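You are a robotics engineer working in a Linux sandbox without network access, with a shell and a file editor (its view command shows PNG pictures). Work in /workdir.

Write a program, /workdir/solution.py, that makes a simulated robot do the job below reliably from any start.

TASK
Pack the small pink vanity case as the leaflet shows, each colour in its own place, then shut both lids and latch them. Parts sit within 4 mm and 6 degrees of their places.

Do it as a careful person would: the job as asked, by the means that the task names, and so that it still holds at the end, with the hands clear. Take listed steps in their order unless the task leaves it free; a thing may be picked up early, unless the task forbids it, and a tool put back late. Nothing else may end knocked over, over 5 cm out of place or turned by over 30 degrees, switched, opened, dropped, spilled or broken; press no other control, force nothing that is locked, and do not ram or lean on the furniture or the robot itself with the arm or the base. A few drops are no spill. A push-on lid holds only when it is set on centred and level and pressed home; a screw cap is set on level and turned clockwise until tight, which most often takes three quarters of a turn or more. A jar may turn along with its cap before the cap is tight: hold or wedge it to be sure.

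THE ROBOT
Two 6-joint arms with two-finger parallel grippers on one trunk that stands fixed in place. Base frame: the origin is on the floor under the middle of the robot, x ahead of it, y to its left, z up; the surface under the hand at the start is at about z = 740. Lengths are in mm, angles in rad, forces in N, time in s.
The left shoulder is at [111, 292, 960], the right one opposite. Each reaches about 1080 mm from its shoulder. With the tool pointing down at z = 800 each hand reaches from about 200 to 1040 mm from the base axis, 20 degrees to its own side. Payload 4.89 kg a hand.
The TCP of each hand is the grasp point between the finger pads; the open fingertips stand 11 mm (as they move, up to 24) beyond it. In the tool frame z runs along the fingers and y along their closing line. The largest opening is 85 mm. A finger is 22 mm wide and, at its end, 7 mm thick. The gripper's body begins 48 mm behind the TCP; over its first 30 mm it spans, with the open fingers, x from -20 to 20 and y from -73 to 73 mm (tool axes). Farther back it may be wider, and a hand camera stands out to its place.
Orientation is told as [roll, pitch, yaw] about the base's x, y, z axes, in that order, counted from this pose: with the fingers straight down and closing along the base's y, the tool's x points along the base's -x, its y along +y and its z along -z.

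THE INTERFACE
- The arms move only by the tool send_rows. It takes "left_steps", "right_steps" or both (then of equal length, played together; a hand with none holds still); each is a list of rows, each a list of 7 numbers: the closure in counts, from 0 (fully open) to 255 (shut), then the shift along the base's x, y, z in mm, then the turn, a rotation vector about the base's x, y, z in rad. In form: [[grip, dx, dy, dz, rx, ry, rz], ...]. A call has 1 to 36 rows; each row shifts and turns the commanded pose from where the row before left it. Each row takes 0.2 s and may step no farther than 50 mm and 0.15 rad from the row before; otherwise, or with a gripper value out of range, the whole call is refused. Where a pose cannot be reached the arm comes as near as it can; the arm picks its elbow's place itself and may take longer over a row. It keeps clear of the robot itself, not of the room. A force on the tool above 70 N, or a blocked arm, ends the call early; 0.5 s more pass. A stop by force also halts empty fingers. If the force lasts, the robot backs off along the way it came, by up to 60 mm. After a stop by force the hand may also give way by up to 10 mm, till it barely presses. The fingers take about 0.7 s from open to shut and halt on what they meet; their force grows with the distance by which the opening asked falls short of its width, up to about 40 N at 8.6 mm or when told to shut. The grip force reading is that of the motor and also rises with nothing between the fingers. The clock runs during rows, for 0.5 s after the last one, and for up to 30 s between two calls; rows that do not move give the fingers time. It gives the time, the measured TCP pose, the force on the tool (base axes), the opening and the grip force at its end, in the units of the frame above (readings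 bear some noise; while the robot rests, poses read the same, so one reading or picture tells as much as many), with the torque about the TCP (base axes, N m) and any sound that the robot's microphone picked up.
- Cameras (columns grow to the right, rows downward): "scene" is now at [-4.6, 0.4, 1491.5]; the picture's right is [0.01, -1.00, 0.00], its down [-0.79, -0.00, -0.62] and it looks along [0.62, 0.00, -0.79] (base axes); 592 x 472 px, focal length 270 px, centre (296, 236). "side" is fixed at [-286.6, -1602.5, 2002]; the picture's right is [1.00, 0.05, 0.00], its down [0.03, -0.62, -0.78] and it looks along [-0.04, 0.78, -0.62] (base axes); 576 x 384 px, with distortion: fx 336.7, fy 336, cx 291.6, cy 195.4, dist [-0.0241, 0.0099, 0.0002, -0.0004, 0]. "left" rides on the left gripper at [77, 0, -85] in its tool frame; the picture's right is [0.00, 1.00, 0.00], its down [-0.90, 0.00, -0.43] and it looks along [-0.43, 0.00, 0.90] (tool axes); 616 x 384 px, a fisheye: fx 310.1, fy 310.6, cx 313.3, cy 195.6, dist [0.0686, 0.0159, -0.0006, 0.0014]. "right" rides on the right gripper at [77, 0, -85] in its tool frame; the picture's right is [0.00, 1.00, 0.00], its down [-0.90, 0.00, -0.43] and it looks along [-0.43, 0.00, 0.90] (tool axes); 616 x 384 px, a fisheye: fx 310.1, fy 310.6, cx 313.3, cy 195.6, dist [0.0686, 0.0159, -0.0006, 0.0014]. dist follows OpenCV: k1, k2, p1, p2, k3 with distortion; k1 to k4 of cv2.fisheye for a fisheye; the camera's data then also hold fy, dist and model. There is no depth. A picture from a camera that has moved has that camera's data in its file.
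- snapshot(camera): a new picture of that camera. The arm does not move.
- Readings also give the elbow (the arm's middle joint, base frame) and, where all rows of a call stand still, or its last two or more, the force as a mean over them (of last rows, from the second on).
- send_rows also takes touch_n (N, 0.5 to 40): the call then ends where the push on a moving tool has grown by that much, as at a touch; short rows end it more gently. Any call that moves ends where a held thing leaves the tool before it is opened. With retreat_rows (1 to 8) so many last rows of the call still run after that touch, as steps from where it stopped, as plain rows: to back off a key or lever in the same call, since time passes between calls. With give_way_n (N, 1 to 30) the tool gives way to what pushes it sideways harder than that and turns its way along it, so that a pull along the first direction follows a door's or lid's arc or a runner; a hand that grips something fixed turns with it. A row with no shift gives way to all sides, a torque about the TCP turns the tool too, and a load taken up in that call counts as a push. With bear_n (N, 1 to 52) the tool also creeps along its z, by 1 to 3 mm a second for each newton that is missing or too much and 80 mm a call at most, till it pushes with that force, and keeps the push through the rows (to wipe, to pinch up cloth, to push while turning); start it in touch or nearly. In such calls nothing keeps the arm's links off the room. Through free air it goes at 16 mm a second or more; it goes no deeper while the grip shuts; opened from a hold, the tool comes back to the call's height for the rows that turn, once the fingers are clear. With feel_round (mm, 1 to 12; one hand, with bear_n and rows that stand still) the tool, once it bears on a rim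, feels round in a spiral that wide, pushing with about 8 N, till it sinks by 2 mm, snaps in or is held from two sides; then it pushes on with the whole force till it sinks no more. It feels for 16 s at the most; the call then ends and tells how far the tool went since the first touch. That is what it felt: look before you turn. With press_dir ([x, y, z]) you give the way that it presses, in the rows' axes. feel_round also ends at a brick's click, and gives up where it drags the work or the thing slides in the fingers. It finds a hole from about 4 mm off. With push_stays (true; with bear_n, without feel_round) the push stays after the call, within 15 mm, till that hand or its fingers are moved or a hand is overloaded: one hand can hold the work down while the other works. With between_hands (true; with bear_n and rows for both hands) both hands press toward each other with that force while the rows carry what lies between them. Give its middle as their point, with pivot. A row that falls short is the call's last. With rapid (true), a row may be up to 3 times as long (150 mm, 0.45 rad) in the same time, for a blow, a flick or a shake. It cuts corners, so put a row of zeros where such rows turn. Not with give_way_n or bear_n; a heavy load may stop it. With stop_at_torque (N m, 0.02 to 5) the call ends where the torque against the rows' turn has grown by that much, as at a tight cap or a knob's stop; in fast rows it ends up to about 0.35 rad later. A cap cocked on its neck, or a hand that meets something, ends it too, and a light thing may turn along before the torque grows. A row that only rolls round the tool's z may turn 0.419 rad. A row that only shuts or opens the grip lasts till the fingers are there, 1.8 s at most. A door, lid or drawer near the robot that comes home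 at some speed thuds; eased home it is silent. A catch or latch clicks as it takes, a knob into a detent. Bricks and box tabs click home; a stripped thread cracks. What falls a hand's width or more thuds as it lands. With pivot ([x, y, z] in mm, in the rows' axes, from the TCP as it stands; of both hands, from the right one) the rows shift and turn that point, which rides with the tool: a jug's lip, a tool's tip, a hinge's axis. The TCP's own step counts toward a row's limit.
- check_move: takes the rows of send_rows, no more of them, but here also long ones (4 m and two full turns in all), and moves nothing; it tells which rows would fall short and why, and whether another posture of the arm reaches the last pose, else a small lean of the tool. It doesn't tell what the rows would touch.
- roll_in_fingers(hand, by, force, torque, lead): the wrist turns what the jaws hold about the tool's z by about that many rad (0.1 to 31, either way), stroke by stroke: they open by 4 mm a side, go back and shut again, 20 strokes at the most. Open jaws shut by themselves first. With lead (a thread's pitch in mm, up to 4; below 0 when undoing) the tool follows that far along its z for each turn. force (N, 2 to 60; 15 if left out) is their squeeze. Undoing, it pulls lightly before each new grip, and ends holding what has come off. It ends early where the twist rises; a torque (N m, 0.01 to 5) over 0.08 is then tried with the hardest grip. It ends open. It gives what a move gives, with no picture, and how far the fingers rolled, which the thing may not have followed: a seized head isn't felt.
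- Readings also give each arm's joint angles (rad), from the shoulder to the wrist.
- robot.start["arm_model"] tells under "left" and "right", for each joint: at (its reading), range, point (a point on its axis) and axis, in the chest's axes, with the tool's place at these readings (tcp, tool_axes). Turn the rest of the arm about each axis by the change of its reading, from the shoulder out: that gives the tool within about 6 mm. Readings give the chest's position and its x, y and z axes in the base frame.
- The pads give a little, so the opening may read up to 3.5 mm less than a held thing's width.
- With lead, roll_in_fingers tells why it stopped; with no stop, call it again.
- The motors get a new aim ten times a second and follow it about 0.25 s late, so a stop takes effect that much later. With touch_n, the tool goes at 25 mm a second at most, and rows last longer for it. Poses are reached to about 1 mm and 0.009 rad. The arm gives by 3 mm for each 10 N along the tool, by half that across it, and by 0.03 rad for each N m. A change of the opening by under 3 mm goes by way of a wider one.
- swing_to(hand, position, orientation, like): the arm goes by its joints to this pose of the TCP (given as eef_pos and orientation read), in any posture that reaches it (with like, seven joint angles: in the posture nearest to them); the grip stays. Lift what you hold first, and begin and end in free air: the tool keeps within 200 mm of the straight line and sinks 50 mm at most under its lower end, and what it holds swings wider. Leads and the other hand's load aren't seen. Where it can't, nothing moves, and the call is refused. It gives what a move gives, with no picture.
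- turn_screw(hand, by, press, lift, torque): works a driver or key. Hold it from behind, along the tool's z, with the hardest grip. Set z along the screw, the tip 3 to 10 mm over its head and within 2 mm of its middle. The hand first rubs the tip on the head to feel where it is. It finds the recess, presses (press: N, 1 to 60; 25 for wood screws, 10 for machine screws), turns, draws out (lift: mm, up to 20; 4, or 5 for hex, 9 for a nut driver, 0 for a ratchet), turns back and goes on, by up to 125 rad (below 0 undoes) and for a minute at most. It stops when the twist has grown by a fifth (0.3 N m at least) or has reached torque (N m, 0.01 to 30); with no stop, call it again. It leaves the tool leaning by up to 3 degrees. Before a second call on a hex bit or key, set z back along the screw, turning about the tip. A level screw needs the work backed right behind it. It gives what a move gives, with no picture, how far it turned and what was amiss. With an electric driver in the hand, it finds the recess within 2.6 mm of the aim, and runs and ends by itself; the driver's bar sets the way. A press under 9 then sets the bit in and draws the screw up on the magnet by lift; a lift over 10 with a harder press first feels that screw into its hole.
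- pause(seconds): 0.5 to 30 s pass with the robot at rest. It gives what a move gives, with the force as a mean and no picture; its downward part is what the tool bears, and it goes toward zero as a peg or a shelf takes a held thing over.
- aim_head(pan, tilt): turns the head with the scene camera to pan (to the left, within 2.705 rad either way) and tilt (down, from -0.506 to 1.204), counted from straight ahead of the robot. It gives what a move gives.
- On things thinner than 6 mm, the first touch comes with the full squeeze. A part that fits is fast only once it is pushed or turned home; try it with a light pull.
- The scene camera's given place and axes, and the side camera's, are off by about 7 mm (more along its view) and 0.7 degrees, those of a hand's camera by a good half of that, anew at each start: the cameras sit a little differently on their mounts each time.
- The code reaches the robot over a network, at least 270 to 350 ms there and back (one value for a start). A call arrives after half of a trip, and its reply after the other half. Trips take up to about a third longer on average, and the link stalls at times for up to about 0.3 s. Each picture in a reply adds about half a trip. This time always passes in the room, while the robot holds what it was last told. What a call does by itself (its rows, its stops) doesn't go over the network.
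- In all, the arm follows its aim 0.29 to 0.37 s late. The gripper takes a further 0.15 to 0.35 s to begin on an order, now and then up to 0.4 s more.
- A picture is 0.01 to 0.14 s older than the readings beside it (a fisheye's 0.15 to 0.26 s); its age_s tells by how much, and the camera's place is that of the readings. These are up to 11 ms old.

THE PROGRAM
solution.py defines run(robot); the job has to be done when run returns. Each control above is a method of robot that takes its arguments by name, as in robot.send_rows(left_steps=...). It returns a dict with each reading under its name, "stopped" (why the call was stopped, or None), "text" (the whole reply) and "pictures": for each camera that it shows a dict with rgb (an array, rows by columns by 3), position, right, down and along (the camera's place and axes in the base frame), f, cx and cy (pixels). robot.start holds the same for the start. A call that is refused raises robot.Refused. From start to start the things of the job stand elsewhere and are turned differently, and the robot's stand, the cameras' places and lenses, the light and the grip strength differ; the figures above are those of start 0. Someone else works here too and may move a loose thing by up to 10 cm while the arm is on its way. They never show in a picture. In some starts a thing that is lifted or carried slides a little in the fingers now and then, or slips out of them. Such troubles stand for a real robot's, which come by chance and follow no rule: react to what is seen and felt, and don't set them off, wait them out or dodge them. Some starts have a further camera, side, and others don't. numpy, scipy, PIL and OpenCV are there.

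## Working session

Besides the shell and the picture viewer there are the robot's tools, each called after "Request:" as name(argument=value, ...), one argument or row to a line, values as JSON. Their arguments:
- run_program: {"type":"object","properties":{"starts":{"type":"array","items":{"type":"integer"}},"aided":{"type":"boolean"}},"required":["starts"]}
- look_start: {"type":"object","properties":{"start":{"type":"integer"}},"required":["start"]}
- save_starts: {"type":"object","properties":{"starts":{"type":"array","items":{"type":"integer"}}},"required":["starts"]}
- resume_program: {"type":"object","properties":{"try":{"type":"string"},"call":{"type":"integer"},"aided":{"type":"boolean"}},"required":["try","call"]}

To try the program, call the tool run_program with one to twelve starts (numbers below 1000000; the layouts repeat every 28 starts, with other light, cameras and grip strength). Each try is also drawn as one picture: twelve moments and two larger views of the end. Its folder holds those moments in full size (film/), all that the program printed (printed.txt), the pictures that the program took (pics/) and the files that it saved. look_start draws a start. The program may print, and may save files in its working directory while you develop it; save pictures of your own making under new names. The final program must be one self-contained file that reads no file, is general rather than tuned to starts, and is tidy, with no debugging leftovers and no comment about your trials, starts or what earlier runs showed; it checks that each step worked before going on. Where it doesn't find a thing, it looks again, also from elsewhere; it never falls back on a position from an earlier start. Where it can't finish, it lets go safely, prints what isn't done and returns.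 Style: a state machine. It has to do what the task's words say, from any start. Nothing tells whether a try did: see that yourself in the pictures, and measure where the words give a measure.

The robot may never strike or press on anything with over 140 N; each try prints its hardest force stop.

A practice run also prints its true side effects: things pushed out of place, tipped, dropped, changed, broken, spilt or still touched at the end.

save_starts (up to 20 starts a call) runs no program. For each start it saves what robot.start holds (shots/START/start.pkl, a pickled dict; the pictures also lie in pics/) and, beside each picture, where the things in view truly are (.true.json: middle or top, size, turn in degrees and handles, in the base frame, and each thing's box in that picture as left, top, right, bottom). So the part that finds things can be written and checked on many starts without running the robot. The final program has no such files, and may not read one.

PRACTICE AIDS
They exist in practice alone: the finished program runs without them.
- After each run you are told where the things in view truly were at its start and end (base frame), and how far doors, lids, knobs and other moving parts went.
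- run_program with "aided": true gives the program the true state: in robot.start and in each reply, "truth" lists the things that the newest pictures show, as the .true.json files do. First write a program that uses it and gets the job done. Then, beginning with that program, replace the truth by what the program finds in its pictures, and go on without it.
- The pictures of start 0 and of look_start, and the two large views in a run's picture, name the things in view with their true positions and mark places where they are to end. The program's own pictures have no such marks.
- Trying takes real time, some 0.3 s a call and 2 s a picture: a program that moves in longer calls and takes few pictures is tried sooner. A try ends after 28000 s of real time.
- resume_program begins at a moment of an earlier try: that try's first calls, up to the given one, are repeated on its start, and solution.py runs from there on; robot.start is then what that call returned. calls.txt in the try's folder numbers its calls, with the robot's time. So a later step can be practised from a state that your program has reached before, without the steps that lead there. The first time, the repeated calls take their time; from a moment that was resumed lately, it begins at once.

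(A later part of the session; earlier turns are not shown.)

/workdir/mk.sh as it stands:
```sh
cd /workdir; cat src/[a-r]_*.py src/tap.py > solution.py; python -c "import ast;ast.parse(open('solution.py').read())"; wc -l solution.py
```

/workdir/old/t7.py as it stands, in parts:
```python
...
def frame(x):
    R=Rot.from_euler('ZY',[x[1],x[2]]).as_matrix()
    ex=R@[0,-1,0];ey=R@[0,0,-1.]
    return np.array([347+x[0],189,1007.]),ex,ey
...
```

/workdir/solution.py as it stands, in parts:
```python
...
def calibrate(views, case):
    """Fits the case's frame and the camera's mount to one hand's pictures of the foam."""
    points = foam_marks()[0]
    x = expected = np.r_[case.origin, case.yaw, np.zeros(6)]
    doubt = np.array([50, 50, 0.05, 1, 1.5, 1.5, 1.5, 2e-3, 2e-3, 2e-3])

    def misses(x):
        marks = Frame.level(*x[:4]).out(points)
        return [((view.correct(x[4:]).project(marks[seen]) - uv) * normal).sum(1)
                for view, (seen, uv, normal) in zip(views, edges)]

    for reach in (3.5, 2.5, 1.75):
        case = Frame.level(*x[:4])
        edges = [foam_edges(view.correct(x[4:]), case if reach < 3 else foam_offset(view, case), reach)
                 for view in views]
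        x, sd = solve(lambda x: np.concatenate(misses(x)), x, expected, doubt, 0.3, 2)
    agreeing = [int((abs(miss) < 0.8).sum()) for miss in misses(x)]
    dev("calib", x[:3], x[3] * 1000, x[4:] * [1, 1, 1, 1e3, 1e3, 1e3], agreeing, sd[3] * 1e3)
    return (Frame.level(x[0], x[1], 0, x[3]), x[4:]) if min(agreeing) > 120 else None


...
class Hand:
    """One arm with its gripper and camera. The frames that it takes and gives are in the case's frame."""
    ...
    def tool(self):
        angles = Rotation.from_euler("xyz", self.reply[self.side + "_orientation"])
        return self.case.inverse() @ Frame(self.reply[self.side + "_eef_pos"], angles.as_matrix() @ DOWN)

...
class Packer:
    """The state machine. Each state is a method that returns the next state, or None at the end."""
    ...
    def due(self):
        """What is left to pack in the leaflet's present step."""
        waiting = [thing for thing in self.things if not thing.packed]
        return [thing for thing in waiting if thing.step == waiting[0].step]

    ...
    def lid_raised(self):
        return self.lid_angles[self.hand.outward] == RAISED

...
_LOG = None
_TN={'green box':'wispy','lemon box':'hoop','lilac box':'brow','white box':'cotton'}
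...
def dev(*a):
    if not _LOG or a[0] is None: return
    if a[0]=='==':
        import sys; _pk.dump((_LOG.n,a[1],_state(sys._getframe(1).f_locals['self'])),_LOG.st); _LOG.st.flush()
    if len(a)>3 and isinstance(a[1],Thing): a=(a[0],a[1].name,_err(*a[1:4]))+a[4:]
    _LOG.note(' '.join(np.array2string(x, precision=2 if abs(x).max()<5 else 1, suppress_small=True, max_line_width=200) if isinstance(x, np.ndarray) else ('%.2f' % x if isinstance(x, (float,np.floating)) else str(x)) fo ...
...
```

View /workdir/v/a.png

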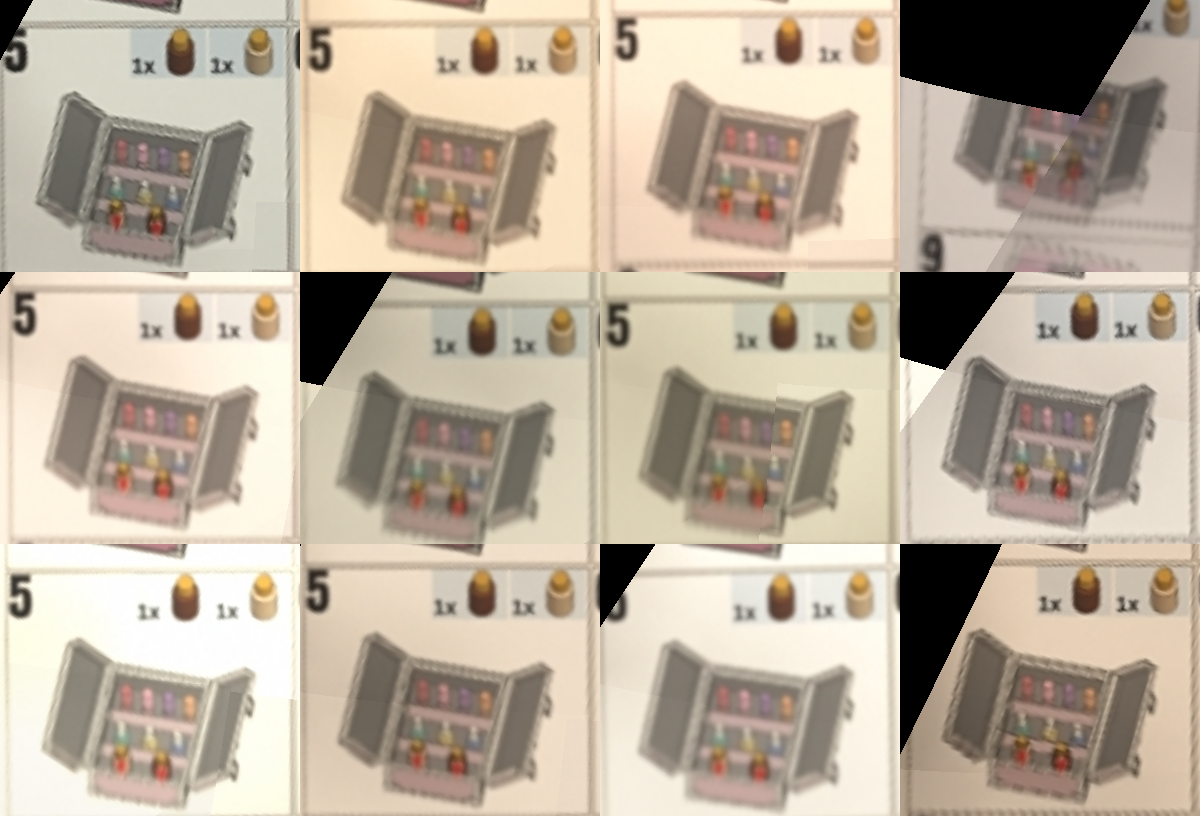

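```bash
cd /workdir; for d in runs/0*; do if [ -f $d/dev.txt ] && ! grep -q "MAXDROPS\|def go(" $d/solution.py; then echo -n "${d:5:3} " >> /tmp/n.txt; grep -B4 DROPPED $d/dev.txt | grep -E "DROPPED|left the tool" | sed 's/  */ /g; s/.*STOP stopped in \(row [0-9]*\).*/\1/' | paste - - | while read l; do echo "${d:5} $l :: $(tail -1 $d/printed.txt | cut -c1-30)"; done; fi; done; tr ' ' '\n' < /tmp/n.txt | sort | uniq -c | tr '\n' ' '; rm /tmp/n.txt; cat drop_tail.py drop2.py
```

```text
017_start41 row 1	[341 928] DROPPED yellow nail lacquer [-24.7 375.8 941.4] :: The case is packed, shut and l
017_start41 row 12	[551 1343] DROPPED cream skin tint [ 44.6 210.1 1037.5] :: The case is packed, shut and l
017_start41 row 8	[634 1520] DROPPED green box [ 86.9 387.9 873.1] :: The case is packed, shut and l
018_start47 row 8	[256 541] DROPPED blue nail lacquer [265.1 395.3 870.5] :: The case is packed, shut and l
018_start48 row 8	[215 486] DROPPED blue nail lacquer [-82.3 244.5 916.4] :: The case is packed, shut and l
018_start48 row 8	[383 849] DROPPED lilac box [ 8.5 261. 871.4] :: The case is packed, shut and l
019_start50 row 8	[127 296] DROPPED pink lip colour [-130.4 240.8 915.9] :: Not done: back latch, front la
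019_start50 row 8	[256 566] DROPPED cream skin tint [-127.9 312.7 918.3] :: Not done: back latch, front la
019_start50 row 9	[276 610] DROPPED cream skin tint [-102.2 156.3 1040.7] :: Not done: back latch, front la
019_start50 [319 703] DROPPED cream skin tint [-28.5 374.7 800.7] :: Not done: back latch, front la
019_start52 row 14	[215 475] DROPPED brown skin tint [ -9.3 88.2 1039.7] :: Not done: brown skin tint, tra
019_start56 row 8	[299 665] DROPPED lilac box [-110.2 526.5 872.8] :: The case is packed, shut and l
019_start59 row 11	[209 457] DROPPED red lip colour [ 10.5 166.3 1040.5] :: The case is packed, shut and l
019_start60 row 10	[360 760] DROPPED white box [ 21.5 117.7 960.1] :: The case is packed, shut and l
026_start101 row 10	[55 137] DROPPED front divider [ 99.8 -232. 999.2] :: Not done: back divider, front 
026_start92 [94 233] DROPPED purple lip colour [-158.3 502.3 921.8] :: The case is packed, shut and l
030_start107 row 9	[372 824] DROPPED lilac box [ 14.5 111.2 960.5] :: The case is packed, shut and l
030_start111 row 8	[262 567] DROPPED tray [ -55.4 -388.4 883.6] :: The case is packed, shut and l
030_start113 row 8	[147 344] DROPPED orange lip colour [246.1 391. 870.3] :: The case is packed, shut and l
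030_start113 row 8	[296 661] DROPPED tray [ -69.6 -410.6 883.4] :: The case is packed, shut and l
030_start113 row 8	[357 800] DROPPED white box [262.3 270.9 874.2] :: The case is packed, shut and l
     12 014       2 015       2 017       6 018      12 019       8 022       1 025      12 026       1 029      12 030 
import random as _rnd
_send,_carry,_survey,_choose=Hand.send,Packer.carry,Packer.survey,Packer.choose
_D={'row':None,'n':0}
def _s(self,rows,**o):
    if _D['row'] is not None and len(rows)>3:
        rows=[[150 if i>=_D['row'] else r[0]]+r[1:] for i,r in enumerate(rows)][:_D['row']+6]; _D['row']=None
        r=_send(self,rows,**o); self.aim=self.tool; return False
    return _send(self,rows,**o)
def _c(self):
    if self.thing.kind in KINDS and not self.tries[self.thing,'devdrop'] and _D['n']<MAXDROPS:
        _D['n']+=1; self.tries[self.thing,'devdrop']=1
        _D['row']=_rnd.Random(int(self.right.mount[0]*1e6)+_D['n']).choice(ROWS); dev('DEVDROP',self.thing.name,_D['row'])
    return _carry(self)
def _sv(self,poses):
    if self.hand is self.right: _survey(self,poses)
def _ch(self):
    if self.due()[0].kind=='tube':
        for t in self.things:
            if t.kind=='tube': t.packed=True
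        self.inspected=True
    if self.due()[0].kind not in KINDS: 
        self.work_with(self.left); self.look_from(CASE_VIEWS[:2],True); return None
    self.inspected=True
    return _choose(self)
_loose=Packer.loose
Packer.loose=lambda self:[t for t in _loose(self) if t.kind in('divider','tray')]
Hand.send,Packer.carry,Packer.survey,Packer.choose=_s,_c,_sv,_ch
_c.__name__,_ch.__name__='carry','choose'
KINDS=('divider',); MAXDROPS=2; ROWS=range(1,8)
_sch=Packer.search
def _se(self):
    r=_sch(self); C=self.right.case.origin
    for x in {tuple(x['centre']):x for x in _LOG.truth}.values():
        if self.thing.kind in x['name']: dev('LANDED',x['name'],np.array(x['centre'])-C,'tilt',x['tilt'],'yaw',x['yaw'])
    return r
_se.__name__='search'; Packer.search=_se
```

```bash
cd /workdir; cat > drop3.py <<'E'

import random as _rnd
_send,_carry,_search,_choose=Hand.send,Packer.carry,Packer.search,Packer.choose
_D={'y':None,'steps':collections.Counter()}
def _s(self,rows,**o):
    if _D['y'] is not None and len(rows)>3 and self.side=='left':
        y=self.tool.origin[1]+np.cumsum([r[2] for r in rows]); k=int(np.argmax(y<_D['y'])) if (y<_D['y']).any() else len(rows)-3
        k=max(k-1,3)
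        rows=[[20 if i>=k else r[0]]+r[1:] for i,r in enumerate(rows)][:k+5]; _D['y']=None
        r=_send(self,rows,**o); self.aim=self.tool; return False
    return _send(self,rows,**o)
def _c(self):
    t=self.thing; R=_D.setdefault('R',_rnd.Random(int(self.right.mount[0]*1e6)))
    if t.kind in('tube','box') and t in self.due() and not self.tries[t,'devseen']:
        self.tries[t,'devseen']=1
        if _D['steps'][t.step]<(2 if t.kind=='box' else 1) and R.random()<(0.6 if len(self.due())>1 else 1):
            _D['steps'][t.step]+=1; _D['y']=R.uniform(40,220); dev('DEVDROP',t.name,_D['y'])
    return _carry(self)
def _se(self):
    C=self.left.case.origin; t=self.thing; seen={}
    _n=_LOG.put
    def put(name,k,r):
        _n(name,k,r)
        for x in r.get('truth') or []:
            if r['pictures'] and (_TN.get(t.name) or t.name.split()[1]) in x['name']: seen[tuple(x['centre'])]=x
    _LOG.put=put; r=_search(self); _LOG.put=_n
    for x in seen.values():
        c=np.array(x['centre'])-C
        if not any(o is not t and o.frame and np.linalg.norm(o.frame.origin-c)<6 for o in self.things): dev('LANDED',t.name,c,'tilt',x['tilt'],'yaw',x['yaw'])
    return r
def _g(self):
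    t=self.thing
    if self.held or t.packed or self.lid_raised(): return _give(self)
    dev('GAVEUP',t.name); t.packed=True; t.frame=None; self.things.remove(t); self.thing=self.things[0]; self.tries[t.step,'room']=0
    return self.choose
_give=Packer.give_up
Hand.send,Packer.carry,Packer.search,Packer.give_up=_s,_c,_se,_g
_c.__name__,_se.__name__,_g.__name__='carry','search','give_up'
Packer.shut_lid=lambda self: None
E
sh mk.sh; cat drop3.py >> solution.py; python -c "import ast;ast.parse(open('/workdir/solution.py').read())"
```

```text
1755 solution.py
```

Request:
run_program(
  starts=[1,2,3,4],
  aided=true,
)

```text
start 1: the program ran to its end; ended at 679 s after 298 calls; force stops 0; side effects: none; picture: runs/034_start1/film.png
truly, at the start (base frame, mm): case divider middle [596.0, -367.0, 776.0], turned -90.0 degrees; case divider middle [634.0, -367.0, 776.0], turned -90.0 degrees; matte lip colour middle [632.0, 425.0, 776.0], turned -81.0 degrees; matte lip colour middle [475.0, 315.0, 782.0], turned 157.0 degrees; matte lip colour middle [620.0, 273.0, 782.0], turned 59.0 degrees; matte lip colour middle [699.0, 346.0, 751.0], turned 91.0 degrees; nail lacquer middle [536.0, 288.0, 782.0], turned 166.0 degrees; nail lacquer middle [587.0, 326.0, 782.0], turned -65.0 degrees; nail lacquer middle [531.0, 449.0, 776.0], turned 134.0 degrees; skin tint middle [463.0, 458.0, 776.0], turned -150.0 degrees; skin tint middle [320.0, 264.0, 782.0], turned -137.0 degrees; small lift-out tray middle [413.0, -456.0, 766.0], turned -13.0 degrees; wispy lash box middle [348.0, 486.0, 750.0], turned 20.0 degrees; cotton pad box middle [774.0, 222.0, 750.0], turned 83.0 degrees; brow palette middle [593.0, 219.0, 756.0], turned -90.0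 degrees; hoop earring box middle [483.0, 221.0, 756.0], turned -90.0 degrees
truly, at the end (base frame, mm): case divider middle [523.0, -45.0, 781.0], turned 90.0 degrees; case divider middle [443.0, -45.0, 781.0], turned 90.0 degrees; matte lip colour middle [564.0, 18.0, 787.0], turned -6.0 degrees; matte lip colour middle [565.0, -25.0, 787.0], turned 157.0 degrees; matte lip colour middle [564.0, -66.0, 787.0], turned 59.0 degrees; matte lip colour middle [565.0, -107.0, 787.0], turned -92.0 degrees; nail lacquer middle [538.0, 288.0, 782.0], turned 165.0 degrees; nail lacquer middle [469.0, 11.0, 788.0], turned -77.0 degrees; nail lacquer middle [483.0, -102.0, 787.0], turned 29.0 degrees; skin tint middle [463.0, 458.0, 776.0], turned -150.0 degrees; skin tint middle [320.0, 264.0, 782.0], turned -137.0 degrees; small lift-out tray middle [413.0, -456.0, 766.0], turned -13.0 degrees; wispy lash box middle [348.0, 486.0, 750.0], turned 20.0 degrees; cotton pad box middle [774.0, 222.0, 750.0], turned 83.0 degrees; brow palette middle [593.0, 219.0, 756.0], turned -90.0 degrees; hoop earring box middle [483.0, 221.0, 756.0], turned -90.0 degrees
Not done: teal nail lacquer, yellow nail lacquer, cream skin tint, brown skin tint, tray, green box, lemon box, lilac box, white box, left lid, right lid, back latch, front latch

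start 2: the program ran to its end; ended at 3307 s after 1597 calls; force stops 0; side effects: none; picture: runs/034_start2/film.png
truly, at the start (base frame, mm): case divider middle [696.0, -417.0, 776.0], turned -90.0 degrees; case divider middle [734.0, -417.0, 776.0], turned -90.0 degrees; matte lip colour middle [392.0, 208.0, 776.0], turned 172.0 degrees; matte lip colour middle [518.0, 207.0, 782.0], turned -159.0 degrees; matte lip colour middle [431.0, 310.0, 782.0], turned -7.0 degrees; matte lip colour middle [575.0, 402.0, 776.0], turned 176.0 degrees; nail lacquer middle [417.0, 408.0, 776.0], turned 67.0 degrees; nail lacquer middle [747.0, 242.0, 782.0], turned 177.0 degrees; nail lacquer middle [396.0, -20.0, 776.0], turned -10.0 degrees; skin tint middle [819.0, 233.0, 776.0], turned 84.0 degrees; skin tint middle [433.0, 151.0, 782.0], turned -137.0 degrees; small lift-out tray middle [521.0, -458.0, 766.0], turned -180.0 degrees; wispy lash box middle [726.0, 394.0, 753.0], turned -41.0 degrees; cotton pad box middle [668.0, 157.0, 756.0], turned -142.0 degrees; brow palette middle [512.0, 423.0, 750.0], turned 8.0 degrees; hoop earring box middle [562.0, 137.0, 756.0], turned 57.0 degrees
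truly, at the end (base frame, mm): case divider middle [623.0, -96.0, 781.0], turned -90.0 degrees; case divider middle [543.0, -95.0, 781.0], turned 90.0 degrees; matte lip colour middle [665.0, -32.0, 787.0], turned -83.0 degrees; matte lip colour middle [611.0, -115.0, 776.0], turned -180.0 degrees; matte lip colour middle [665.0, -116.0, 787.0], turned -7.0 degrees; matte lip colour middle [664.0, -157.0, 787.0], turned 71.0 degrees; nail lacquer middle [583.0, -39.0, 787.0], turned 141.0 degrees; nail lacquer middle [491.0, -149.0, 775.0], turned -32.0 degrees; skin tint middle [502.0, -55.0, 787.0], turned 84.0 degrees; skin tint middle [524.0, -143.0, 797.0], turned -115.0 degrees; small lift-out tray middle [583.0, -95.0, 849.0], turned -90.0 degrees; wispy lash box middle [641.0, -53.0, 842.0], turned -90.0 degrees; cotton pad box middle [542.0, -76.0, 871.0], turned -82.0 degrees; brow palette middle [526.0, -42.0, 842.0], turned -86.0 degrees; hoop earring box middle [641.0, -138.0, 842.0], turned 90.0 degrees; vanity case plain lid middle [583.0, 45.0, 864.0], turned to 120.6 degrees (shut 0.0, open 135.0)
truly, parts that move: vanity case plain lid turns from 0 (shut) to 135 (open) degrees: 120.6 at the start, 120.6 to 120.6 on the way, 120.6 at the end
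Not done: left lid, right lid, back latch, front latch

start 3: the program ran to its end; ended at 8606 s after 5079 calls; force stops 3, the hardest at 75 N; side effects: none; picture: runs/034_start3/film.png
truly, at the start (base frame, mm): case divider middle [696.0, -367.0, 776.0], turned -90.0 degrees; case divider middle [734.0, -367.0, 776.0], turned -90.0 degrees; matte lip colour middle [561.0, 162.0, 782.0], turned 4.0 degrees; matte lip colour middle [394.0, 57.0, 776.0], turned 69.0 degrees; matte lip colour middle [430.0, 16.0, 782.0], turned -67.0 degrees; matte lip colour middle [425.0, 337.0, 782.0], turned 127.0 degrees; nail lacquer middle [424.0, 129.0, 782.0], turned 59.0 degrees; nail lacquer middle [553.0, 461.0, 776.0], turned -16.0 degrees; nail lacquer middle [509.0, 248.0, 782.0], turned -14.0 degrees; skin tint middle [509.0, 375.0, 782.0], turned -16.0 degrees; skin tint middle [586.0, 319.0, 782.0], turned 25.0 degrees; small lift-out tray middle [542.0, -448.0, 766.0], turned 1.0 degrees; wispy lash box middle [745.0, 379.0, 756.0], turned -106.0 degrees; cotton pad box middle [693.0, 296.0, 756.0], turned -90.0 degrees; brow palette middle [726.0, 200.0, 756.0], turned 163.0 degrees; hoop earring box middle [701.0, 467.0, 750.0], turned -71.0 degrees
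truly, at the end (base frame, mm): case divider middle [629.0, -35.0, 781.0], turned 90.0 degrees; case divider middle [549.0, -35.0, 781.0], turned 90.0 degrees; matte lip colour middle [670.0, 28.0, 787.0], turned 138.0 degrees; matte lip colour middle [551.0, 198.0, 757.0], turned 45.0 degrees; matte lip colour middle [526.0, 296.0, 782.0], turned 84.0 degrees; matte lip colour middle [593.0, 23.0, 787.0], turned 123.0 degrees; nail lacquer middle [481.0, 227.0, 782.0], turned -16.0 degrees; nail lacquer middle [455.0, 261.0, 782.0], turned -45.0 degrees; nail lacquer middle [588.0, -92.0, 787.0], turned -105.0 degrees; skin tint middle [509.0, -21.0, 782.0], turned 28.0 degrees; skin tint middle [552.0, 265.0, 764.0], turned 90.0 degrees; small lift-out tray middle [543.0, -445.0, 766.0], turned 1.0 degrees; wispy lash box middle [747.0, 382.0, 756.0], turned -106.0 degrees; cotton pad box middle [695.0, 299.0, 756.0], turned -90.0 degrees; brow palette middle [728.0, 203.0, 756.0], turned 163.0 degrees; hoop earring box middle [701.0, 467.0, 750.0], turned -71.0 degrees
truly, parts that move: vanity case plain lid turns from 0 (shut) to 135 (open) degrees: 135 at the start, 135 to 135 on the way, 135 at the end; vanity case handle lid turns from 0 (shut) to 135 (open) degrees: 135 at the start, 135 to 135 on the way, 135 at the end; vanity case front latch turns from 0 (shut) to 120 (open) degrees: 120 at the start, 120 to 120 on the way, 120 at the end
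Not done: red lip colour, pink lip colour, blue nail lacquer, tray, green box, lemon box, lilac box, white box, left lid, right lid, back latch, front latch

start 4: the program ran to its end; ended at 2344 s after 1123 calls; force stops 0; side effects: none; picture: runs/034_start4/film.png
truly, at the start (base frame, mm): case divider middle [546.0, -367.0, 776.0], turned -90.0 degrees; case divider middle [584.0, -367.0, 776.0], turned -90.0 degrees; matte lip colour middle [245.0, 177.0, 776.0], turned 171.0 degrees; matte lip colour middle [272.0, 111.0, 782.0], turned 116.0 degrees; matte lip colour middle [333.0, 205.0, 782.0], turned -69.0 degrees; matte lip colour middle [241.0, 400.0, 776.0], turned -115.0 degrees; nail lacquer middle [603.0, 470.0, 776.0], turned 123.0 degrees; nail lacquer middle [597.0, 118.0, 782.0], turned 7.0 degrees; nail lacquer middle [358.0, 262.0, 782.0], turned -54.0 degrees; skin tint middle [659.0, 198.0, 776.0], turned 26.0 degrees; skin tint middle [451.0, 184.0, 782.0], turned 175.0 degrees; small lift-out tray middle [381.0, -334.0, 766.0], turned -177.0 degrees; wispy lash box middle [449.0, 451.0, 753.0], turned -169.0 degrees; cotton pad box middle [567.0, 293.0, 756.0], turned -36.0 degrees; brow palette middle [323.0, 413.0, 755.0], turned -104.0 degrees; hoop earring box middle [435.0, 254.0, 756.0], turned -5.0 degrees
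truly, at the end (base frame, mm): case divider middle [473.0, -45.0, 781.0], turned 90.0 degrees; case divider middle [393.0, -45.0, 781.0], turned 90.0 degrees; matte lip colour middle [358.0, -85.0, 776.0], turned -177.0 degrees; matte lip colour middle [514.0, -25.0, 787.0], turned 101.0 degrees; matte lip colour middle [513.0, -66.0, 787.0], turned -9.0 degrees; nail lacquer middle [437.0, 12.0, 788.0], turned 45.0 degrees; skin tint middle [352.0, -5.0, 787.0], turned 41.0 degrees; small lift-out tray middle [432.0, -44.0, 849.0], turned -90.0 degrees; wispy lash box middle [490.0, -2.0, 842.0], turned 89.0 degrees; cotton pad box middle [460.0, 68.0, 856.0], turned -90.0 degrees; brow palette middle [375.0, -1.0, 842.0], turned -90.0 degrees; hoop earring box middle [490.0, -87.0, 842.0], turned 90.0 degrees; vanity case plain lid middle [433.0, 99.0, 853.0], turned to 135.0 degrees (shut 0.0, open 135.0); vanity case handle lid middle [433.0, -190.0, 853.0], turned to 135.0 degrees (shut 0.0, open 135.0); small vanity case middle [433.0, -45.0, 794.0], turned -90.0 degrees; cream work board middle [433.0, -45.0, 748.0], turned -90.0 degrees
truly, parts that move: vanity case plain lid turns from 0 (shut) to 135 (open) degrees: 135 at the start, 135 to 135 on the way, 135 at the end; vanity case handle lid turns from 0 (shut) to 135 (open) degrees: 135 at the start, 135 to 135 on the way, 135 at the end; vanity case rear latch turns from 0 (shut) to 120 (open) degrees: 120 at the start, 120 to 120 on the way, 120 at the end; vanity case front latch turns from 0 (shut) to 120 (open) degrees: 120 at the start, 120 to 120 on the way, 120 at the end
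Not done: left lid, right lid, back latch, front latch
```

```bash
cd /workdir; sh mk.sh; cat > ds.sh <<'E'
for d in runs/$1*; do echo "# $d $(tail -1 $d/printed.txt | cut -c1-100)"; grep -E "DEVDROP|DROPPED|LANDED|GAVEUP|found|AMISS|Trace|Error|shove|swung|== release|force on the tool (was|rose|above)" $d/dev.txt | awk '/DEVDROP|DROPPED/{on=1} on{print} /== release/{on=0}' | sed 's/  */ /g' | cut -c1-140 | awk '{k=$0; sub(/^\[[0-9 ]*\] /,"",k); if (k ~ /LANDED/ && s[k]++) next; if (k ~ /^found/ && $NF<0.3) next; print}'; done
E
sh ds.sh 034
```

```text
1755 solution.py
# runs/034_start1 Not done: teal nail lacquer, yellow nail lacquer, cream skin tint, brown skin tint, tray, green box,
[151 359] DEVDROP orange lip colour 121.64
[153 365] DROPPED orange lip colour [162.9 529.6 929.8]
[168 392] found orange lip colour at [142.5 533. 752.5] ERR [-1.5 0. 1.5] tilt 88.7/90 dyaw 0.0 0.73
[168 392] LANDED orange lip colour [143.4 533.3 751. ] tilt 90 yaw 66.00
[180 426] == release orange lip colour
[208 485] DEVDROP yellow nail lacquer 64.38
[210 491] DROPPED yellow nail lacquer [ -2. 0.3 957.6]
[231 531] found inside yellow nail lacquer at [-18.5 56.7 781.5] ERR [-4.5 -1.3 -6.5] tilt 89.8/34 dyaw 0.0 0.45
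[241 555] LANDED yellow nail lacquer [-14.6 58.3 788. ] tilt 34 yaw -80.00
[255 590] == release blue nail lacquer
# runs/034_start2 Not done: left lid, right lid, back latch, front latch
[73 188] DROPPED back divider [ 115. -307.8 906. ]
[80 203] found back divider at [ 112.5 -321.7 770.7] ERR [ 1.5 0.3 -5.3] tilt 4.6/3 dyaw -0.2 0.56
[80 203] LANDED back divider [ 110.4 -322.3 776. ] tilt 3 yaw -90.00
[97 241] == release back divider
[109 267] DEVDROP pink lip colour 87.90
[111 273] DROPPED pink lip colour [ 82.3 20.4 983.7]
[132 314] found inside pink lip colour at [-46.9 15.3 771.3] ERR [ -16.9 -107.7 -71.7] tilt 89.5/90 dyaw 0.0 0.30
[142 339] found red lip colour at [-196. 317.7 780.7] ERR [-5. 14.7 4.7] tilt 0.0/0 dyaw 0.0 0.31
[142 339] found blue nail lacquer at [-187.8 73.7 777.4] ERR [-0.8 -1.3 1.4] tilt 0.0/0 dyaw 0.0 0.55
[142 339] LANDED pink lip colour [-191.6 302.7 776. ] tilt 0 yaw 172.00
[142 339] LANDED pink lip colour [-30.6 122.7 843. ] tilt 90 yaw -90.00
[156 377] == release purple lip colour
[476 1103] DEVDROP blue nail lacquer 86.73
[478 1107] DROPPED blue nail lacquer [ 1.1 -56.1 943.8]
[499 1149] found inside blue nail lacquer at [-88.6 -54. 776.8] ERR [0.4 0. 1.8] tilt 92.6/93 dyaw 0.0 0.91
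[499 1149] LANDED blue nail lacquer [-89.6 -54.3 775. ] tilt 93 yaw -31.00
[513 1182] == release teal nail lacquer
[763 1673] DEVDROP brown skin tint 61.29
[765 1678] DROPPED brown skin tint [-81.5 -40.1 985.2]
[786 1717] found inside brown skin tint at [-59.1 -72.8 783.1] ERR [ -0.1 -24.8 -13.9] tilt 94.1/61 dyaw 0.0 0.56
[786 1717] LANDED brown skin tint [-59.6 -48.3 797. ] tilt 61 yaw -114.00
[806 1756] found inside brown skin tint at [-58.3 -72.7 783.5] ERR [ 0.7 -24.7 -13.5] tilt 92.1/61 dyaw 0.0 0.59
[826 1795] found inside brown skin tint at [-58.2 -72.4 784. ] ERR [ 0.8 -24.4 -13. ] tilt 93.2/61 dyaw 0.0 0.57
[846 1833] found inside brown skin tint at [-58.6 -72.5 783.6] ERR [ 0.4 -24.5 -13.4] tilt 94.0/61 dyaw 0.0 0.58
[866 1872] found inside brown skin tint at [-58.4 -72.2 784.4] ERR [ 0.6 -24.2 -12.6] tilt 93.5/61 dyaw 0.0 0.58
[886 1910] found inside brown skin tint at [-58.3 -72.7 783.5] ERR [ 0.7 -24.7 -13.5] tilt 92.3/61 dyaw 0.0 0.58
[906 1949] found inside brown skin tint at [-58.1 -62.7 785.6] ERR [ 0.9 -14.7 -11.4] tilt 84.8/61 dyaw 0.0 0.50
[926 1988] found inside brown skin tint at [-58.3 -72.3 784.1] ERR [ 0.7 -24.3 -12.9] tilt 94.5/61 dyaw 0.0 0.58
[946 2026] found inside brown skin tint at [-58.4 -72.3 784.2] ERR [ 0.6 -24.3 -12.8] tilt 92.9/61 dyaw 0.0 0.57
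[966 2064] found inside brown skin tint at [-58.3 -72.3 783.8] ERR [ 0.7 -24.3 -13.2] tilt 94.3/61 dyaw 0.0 0.59
[986 2102] found inside brown skin tint at [-58.1 -72.3 784.3] ERR [ 0.9 -24.3 -12.7] tilt 92.5/61 dyaw 0.0 0.56
[1006 2140] found inside brown skin tint at [-58. -79.5 779. ] ERR [ 1. -31.5 -18. ] tilt 88.3/61 dyaw 0.0 0.58
[1006 2140] GAVEUP brown skin tint
[1025 2185] == release tray
[1062 2263] DEVDROP lilac box 47.12
[1064 2270] DROPPED lilac box [-57.3 43. 895.8]
[1085 2309] found inside lilac box at [-56.6 52.7 841.9] ERR [ 0.4 -0.3 -0.1] tilt 0.5/0 dyaw 0.5 0.85
[1085 2309] LANDED lilac box [-57.6 52.7 842. ] tilt 0 yaw -86.00
[1091 2325] DEVDROP white box 49.74
[1093 2331] DROPPED white box [-62.3 -43. 915.2]
[1108 2357] found white box at [-180.4 -43.5 747.5] ERR [-155.4 -67.5 -125.5] tilt 3.4/15 dyaw -82.3 0.44
[1108 2357] LANDED white box [-25.6 23.7 873. ] tilt 15 yaw -98.00
[1159 2442] == release lemon box
# runs/034_start3 Not done: red lip colour, pink lip colour, blue nail lacquer, tray, green box, lemon box, lilac box,
[129 307] DEVDROP orange lip colour 122.62
[131 313] DROPPED orange lip colour [ 46.7 -1.5 1041.6]
[152 354] found inside orange lip colour at [ 32.1 85.9 778.8] ERR [19.1 17.9 -7.2] tilt 88.6/35 dyaw 0.0 0.61
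[152 354] LANDED orange lip colour [ 13.5 67.3 786. ] tilt 35 yaw 69.00
[166 389] == release red lip colour
[397 848] DEVDROP yellow nail lacquer 151.98
[399 856] DROPPED yellow nail lacquer [ 0.3 -1.1 1031.8]
[420 898] found inside yellow nail lacquer at [ 4.4 5.1 778.3] ERR [-0.6 0.1 1.3] tilt 94.7/96 dyaw 0.0 0.92
[420 898] LANDED yellow nail lacquer [ 5.5 4.3 777. ] tilt 96 yaw -176.00
[432 927] == release blue nail lacquer
[2240 3876] DEVDROP cream skin tint 44.90
[2242 3883] DROPPED cream skin tint [-83.3 41.4 947.4]
[2263 3923] found inside cream skin tint at [-72.8 25.3 784.8] ERR [ 0.2 -0.7 1.8] tilt 88.6/89 dyaw 0.0 0.85
[2263 3923] LANDED cream skin tint [-72.5 25.3 783. ] tilt 89 yaw 28.00
[2387 4117] == release brown skin tint
# runs/034_start4 Not done: left lid, right lid, back latch, front latch
[113 272] DEVDROP red lip colour 151.45
[115 278] DROPPED red lip colour [ -32.3 129.2 1038.9]
[136 320] found inside red lip colour at [-75.8 -39. 777.1] ERR [-0.8 1. 1.1] tilt 90.7/90 dyaw 0.0 0.84
[136 320] LANDED red lip colour [-75.3 -40. 776. ] tilt 90 yaw -177.00
[150 350] == release pink lip colour
[418 885] DEVDROP teal nail lacquer 215.20
[420 892] DROPPED teal nail lacquer [ 16.9 108. 1039.6]
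[435 917] found teal nail lacquer at [ 56.3 205.6 783.6] ERR [ 0.3 -0.4 1.6] tilt 0.0/0 dyaw 0.0 0.64
[435 917] LANDED teal nail lacquer [ 55.7 206. 782. ] tilt 0 yaw 179.00
[449 952] == release yellow nail lacquer
[497 1054] DEVDROP brown skin tint 130.98
[499 1060] DROPPED brown skin tint [ -41.7 64.5 1038.9]
[520 1103] found inside brown skin tint at [-18.3 44.1 787.9] ERR [ 2.7 -2.9 -15.1] tilt 85.3/88 dyaw 0.0 0.57
[520 1103] LANDED brown skin tint [-21.3 47. 803. ] tilt 88 yaw 180.00
[540 1143] found inside brown skin tint at [-16.6 46.5 781.1] ERR [ 4.4 -0.5 -21.9] tilt 88.1/88 dyaw 0.0 0.49
[560 1185] found inside brown skin tint at [-16.6 45.5 779.3] ERR [ 4.4 -1.5 -23.7] tilt 87.6/88 dyaw 0.0 0.52
[580 1228] found inside brown skin tint at [-16.6 45.5 779.3] ERR [ 4.4 -1.5 -23.7] tilt 86.7/88 dyaw 0.0 0.48
[600 1269] found inside brown skin tint at [-16.5 45.5 779.9] ERR [ 4.5 -1.5 -23.1] tilt 87.3/88 dyaw 0.0 0.51
[620 1311] found inside brown skin tint at [-18. 44.3 786.1] ERR [ 3. -2.7 -16.9] tilt 85.8/88 dyaw 0.0 0.56
[640 1350] found inside brown skin tint at [-16.5 45.7 780. ] ERR [ 4.5 -1.3 -23. ] tilt 87.4/88 dyaw 0.0 0.53
[660 1392] found inside brown skin tint at [-16.4 44.8 779.7] ERR [ 4.6 -2.2 -23.3] tilt 85.8/88 dyaw 0.0 0.52
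[680 1436] found inside brown skin tint at [-16.4 45.8 779.8] ERR [ 4.6 -1.2 -23.2] tilt 87.1/88 dyaw 0.0 0.53
[700 1480] found inside brown skin tint at [-16.5 45.8 779.9] ERR [ 4.5 -1.2 -23.1] tilt 87.2/88 dyaw 0.0 0.51
[720 1522] found inside brown skin tint at [-16.5 45.3 780.1] ERR [ 4.5 -1.7 -22.9] tilt 87.8/88 dyaw 0.0 0.51
[740 1565] found inside brown skin tint at [-16.6 46.1 779.8] ERR [ 4.4 -0.9 -23.2] tilt 87.9/88 dyaw 0.0 0.50
[740 1565] GAVEUP brown skin tint
[760 1616] == release tray
[777 1655] DEVDROP white box 91.98
[779 1660] DROPPED white box [-47.9 -23.4 956.8]
[794 1686] found white box at [-180.6 25.6 746.3] ERR [-205.6 -78.4 -111.7] tilt 1.6/21 dyaw 79.1 0.38
[800 1700] found inside white box at [-78.3 68.3 833.7] ERR [-103.3 -35.7 -24.3] tilt 2.7/21 dyaw -10.7 0.51
[800 1700] LANDED white box [ 24.7 104. 858. ] tilt 21 yaw -79.00
[821 1748] found lemon box at [ 67. 339.8 755.8] ERR [-0. -0.2 -0.2] tilt 0.3/0 dyaw -0.4 0.85
[821 1748] LANDED lemon box [ 66.7 340. 756. ] tilt 0 yaw 9.00
[834 1778] == release lemon box
```

```bash
cd /workdir; grep -n "STOP" runs/034_start3/dev.txt | grep -v "as much as was asked" | cut -c1-160; for n in $(grep -n "STOP" runs/034_start3/dev.txt | grep -v "as much as was asked" | cut -d: -f1 | head -3); do sed -n "$((n-7)),$((n+1))p" runs/034_start3/dev.txt | grep -v others | cut -c1-150 | sed 's/  */ /g'; echo; done; echo; grep -v others runs/034_start1/dev.txt | tail -42 | grep -v "fits\|nominal" | cut -c1-140 | sed 's/  */ /g'
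```

```text
4520:[5064 8573] STOP stopped in row 9 (left hand): the force on the tool passed its limit at 75 N (the readings are from after the 
4527:[5069 8581] STOP stopped in row 9 (left hand): the force on the tool passed its limit at 71 N (the readings are from after the 
4534:[5074 8589] STOP stopped in row 13 (left hand): the force on the tool passed its limit at 70 N (the readings are from after the
[5059 8564] held pink lip colour at [-54.9 342.3 896.3] ERR [-10.9 -0.7 -24.7] tilt 8.0/27 dyaw 0.0 [-4.97 0. 0.16] -139.80 21.50
[5059 8564] == carry pink lip colour
[5061 8568] == measure pink lip colour
[5063 8568] fits [0.27 0.27 0.26] -69.12
[5063 8568] nominal pink lip colour at [-58.6 341.4 899.4] ERR [-14.6 -0.6 -22.6] tilt 0.0/35 dyaw 0.0
[5063 8568] held pink lip colour at [-58.6 341.4 900.2] ERR [-14.6 -0.6 -21.8] tilt 0.0/35 dyaw 0.0 [ 0.44 0. -0.68] 0.00 21.50
[5063 8568] == enter pink lip colour
[5064 8573] STOP stopped in row 9 (left hand): the force on the tool passed its limit at 75 N (the readings are from after the 
[5064 8573] == carry pink lip colour

[5064 8573] STOP stopped in row 9 (left hand): the force on the tool passed its limit at 75 N (the readings are from after the 
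[5064 8573] == carry pink lip colour
[5066 8576] == measure pink lip colour
[5068 8576] fits [0.26 0.22 0.24] 367.99
[5068 8576] nominal pink lip colour at [-61.4 338.8 904. ] ERR [-14.4 -1.2 -22. ] tilt 0.2/35 dyaw 0.0
[5068 8576] held pink lip colour at [-61.2 338.8 905.3] ERR [-14.2 -1.2 -20.7] tilt 0.2/35 dyaw 0.0 [ 0.59 0. -1.1 ] 0.00 21.50
[5068 8576] == enter pink lip colour
[5069 8581] STOP stopped in row 9 (left hand): the force on the tool passed its limit at 71 N (the readings are from after the 
[5069 8581] == carry pink lip colour

[5069 8581] STOP stopped in row 9 (left hand): the force on the tool passed its limit at 71 N (the readings are from after the 
[5069 8581] == carry pink lip colour
[5071 8583] == measure pink lip colour
[5073 8583] fits [0.25 0.25 0.28] 413.96
[5073 8583] nominal pink lip colour at [-60.4 338.8 901.6] ERR [-14.4 -1.2 -20.4] tilt 0.2/35 dyaw 0.0
[5073 8583] held pink lip colour at [-54. 338.9 909.9] ERR [ -8. -1.1 -12.1] tilt 23.7/35 dyaw 0.0 [ -0.4 -0. -10.5] 413.96 21.50
[5073 8583] == enter pink lip colour
[5074 8589] STOP stopped in row 13 (left hand): the force on the tool passed its limit at 70 N (the readings are from after the
[5074 8589] == give_up pink lip colour


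[268 619] == measure teal nail lacquer
[270 619] held teal nail lacquer at [ 1.4 54.8 901.3] ERR [-0.6 -0.2 1.3] tilt 0.1/0 dyaw 0.0 [ 1.55 0. -0.15] -0.13 16.30
[270 619] == enter teal nail lacquer
[271 625] MISS [ 2.6 -2.3 15. ]
[271 625] == carry teal nail lacquer
[272 628] MISS [ -2.4 2.2 -15.2]
[272 628] == carry teal nail lacquer
[274 630] == measure teal nail lacquer
[276 630] held teal nail lacquer at [ 0.7 55.4 913.2] ERR [ 0.7 -1.6 2.2] tilt 2.2/3 dyaw 0.0 [ 1.8 0. -11.8] -35.55 16.30
[276 630] == carry teal nail lacquer
[278 634] == measure teal nail lacquer
[280 634] held teal nail lacquer at [ -1. 56.6 901.1] ERR [-0. -1.4 1.1] tilt 0.1/1 dyaw 0.0 [-0.72 0. 0.39] -0.18 16.30
[280 634] == enter teal nail lacquer
[281 640] MISS [ 3. -1.5 24. ]
[281 640] == carry teal nail lacquer
[282 642] MISS [ -3.2 2.4 -23.5]
[282 642] == carry teal nail lacquer
[284 644] == measure teal nail lacquer
[286 644] held teal nail lacquer at [ 0. 56. 901.6] ERR [ 0. -1. -0.4] tilt 0.2/1 dyaw 0.0 [-0.23 0. -0.91] -0.17 16.30
[286 644] == enter teal nail lacquer
[287 650] MISS [ 3.1 -1.8 25. ]
[287 650] == carry teal nail lacquer
[288 653] MISS [ -3. 1.2 -25.3]
[288 653] == carry teal nail lacquer
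[290 655] == measure teal nail lacquer
[292 655] held teal nail lacquer at [ 0. 56.3 901. ] ERR [ 0. -0.7 -0. ] tilt 0.2/1 dyaw 0.0 [-0.45 0. 0.01] -0.21 16.30
[292 655] == enter teal nail lacquer
[293 661] MISS [ 3.3 -0.8 24.8]
[293 661] == give_up teal nail lacquer
[294 666] MISS [ -2.6 0.9 -24.3]
[295 671] STOP stopped in row 20 (left hand): the force on the tool changed by as much as was asked; the commanded pose now l
[297 675] == clear_away teal nail lacquer
```

```bash
cd /workdir; grep "==" runs/034_start3/dev.txt | grep -E "approach|make_room|search|swing|release|give" | awk '{printf "%s%s:%s ", $1, substr($4,1,4), substr($5,1,3)}' | cut -c1-2600; echo; grep -c . runs/034_start3/dev.txt; grep cpu runs/034_start3/dev.txt | awk '{s+=$4} END {print s}'
```

```text
[48appr:fro [62rele:fro [67appr:bac [82rele:bac [88appr:pin [101rele:pin [106appr:pur [118rele:pur [123appr:ora [132sear:ora [152appr:red [166rele:red [171make:ora [171sear:ora [191make:ora [191sear:ora [211make:ora [211sear:ora [231make:ora [231sear:ora [251make:ora [251sear:ora [271make:ora [271sear:ora [291make:ora [291sear:ora [311make:ora [311sear:ora [331make:ora [331sear:ora [351make:ora [351sear:ora [371make:ora [371sear:ora [391make:ora [391sear:ora [391give:ora [391appr:yel [400sear:yel [420appr:blu [432rele:blu [437appr:tea [470rele:tea [473appr:tea [543rele:tea [546appr:tea [619rele:tea [622appr:tea [722rele:tea [725appr:tea [832rele:tea [835appr:tea [942rele:tea [945appr:tea [1039rele:tea [1042appr:tea [1167rele:tea [1170appr:tea [1292rele:tea [1295appr:tea [1455rele:tea [1458appr:tea [1458give:tea [1458appr:yel [1461sear:yel [1481appr:yel [1493rele:yel [1496appr:yel [1510rele:yel [1513appr:yel [1628rele:yel [1631appr:yel [1748rele:yel [1751appr:yel [1869rele:yel [1872appr:yel [1995rele:yel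 [1998appr:yel [2116rele:yel [2119appr:yel [2231rele:yel [2234appr:yel [2234give:yel [2234appr:cre [2243sear:cre [2263appr:bro [2387rele:bro [2390appr:bro [2501rele:bro [2504appr:bro [2619rele:bro [2622appr:bro [2740rele:bro [2743appr:bro [2857rele:bro [2860appr:bro [2969rele:bro [2972appr:bro [3087rele:bro [3090appr:bro [3208rele:bro [3211appr:bro [3322rele:bro [3325appr:bro [3435rele:bro [3438appr:bro [3438give:bro [3438make:cre [3438sear:cre [3452appr:cre [3491rele:cre [3494appr:cre [3497sear:cre [3517make:cre [3517sear:cre [3537make:cre [3537sear:cre [3557make:cre [3557sear:cre [3577make:cre [3577sear:cre [3597make:cre [3597sear:cre [3617make:cre [3617sear:cre [3637make:cre [3637sear:cre [3657make:cre [3657sear:cre [3677make:cre [3677sear:cre [3697make:cre [3697sear:cre [3697give:cre [3704make:bac [3704sear:bac [3716make:fro [3716sear:fro [3729appr:pur [3846rele:pur [3849appr:pur [3967rele:pur [3970appr:pur [4086rele:pur [4089appr:pur [4200rele:pur [4203appr:pur [4317rele:pur [4320appr:pur [4430rele:pur [4433appr:pur [4545rele:pur [4548appr:pur [4663rele:pur [4666appr:pur [4781rele:pur [4784appr:pur [4784give:pur [4784appr:pin [4915rele:pin [4918appr:pin [5074give:pin 

4536
214.7
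```

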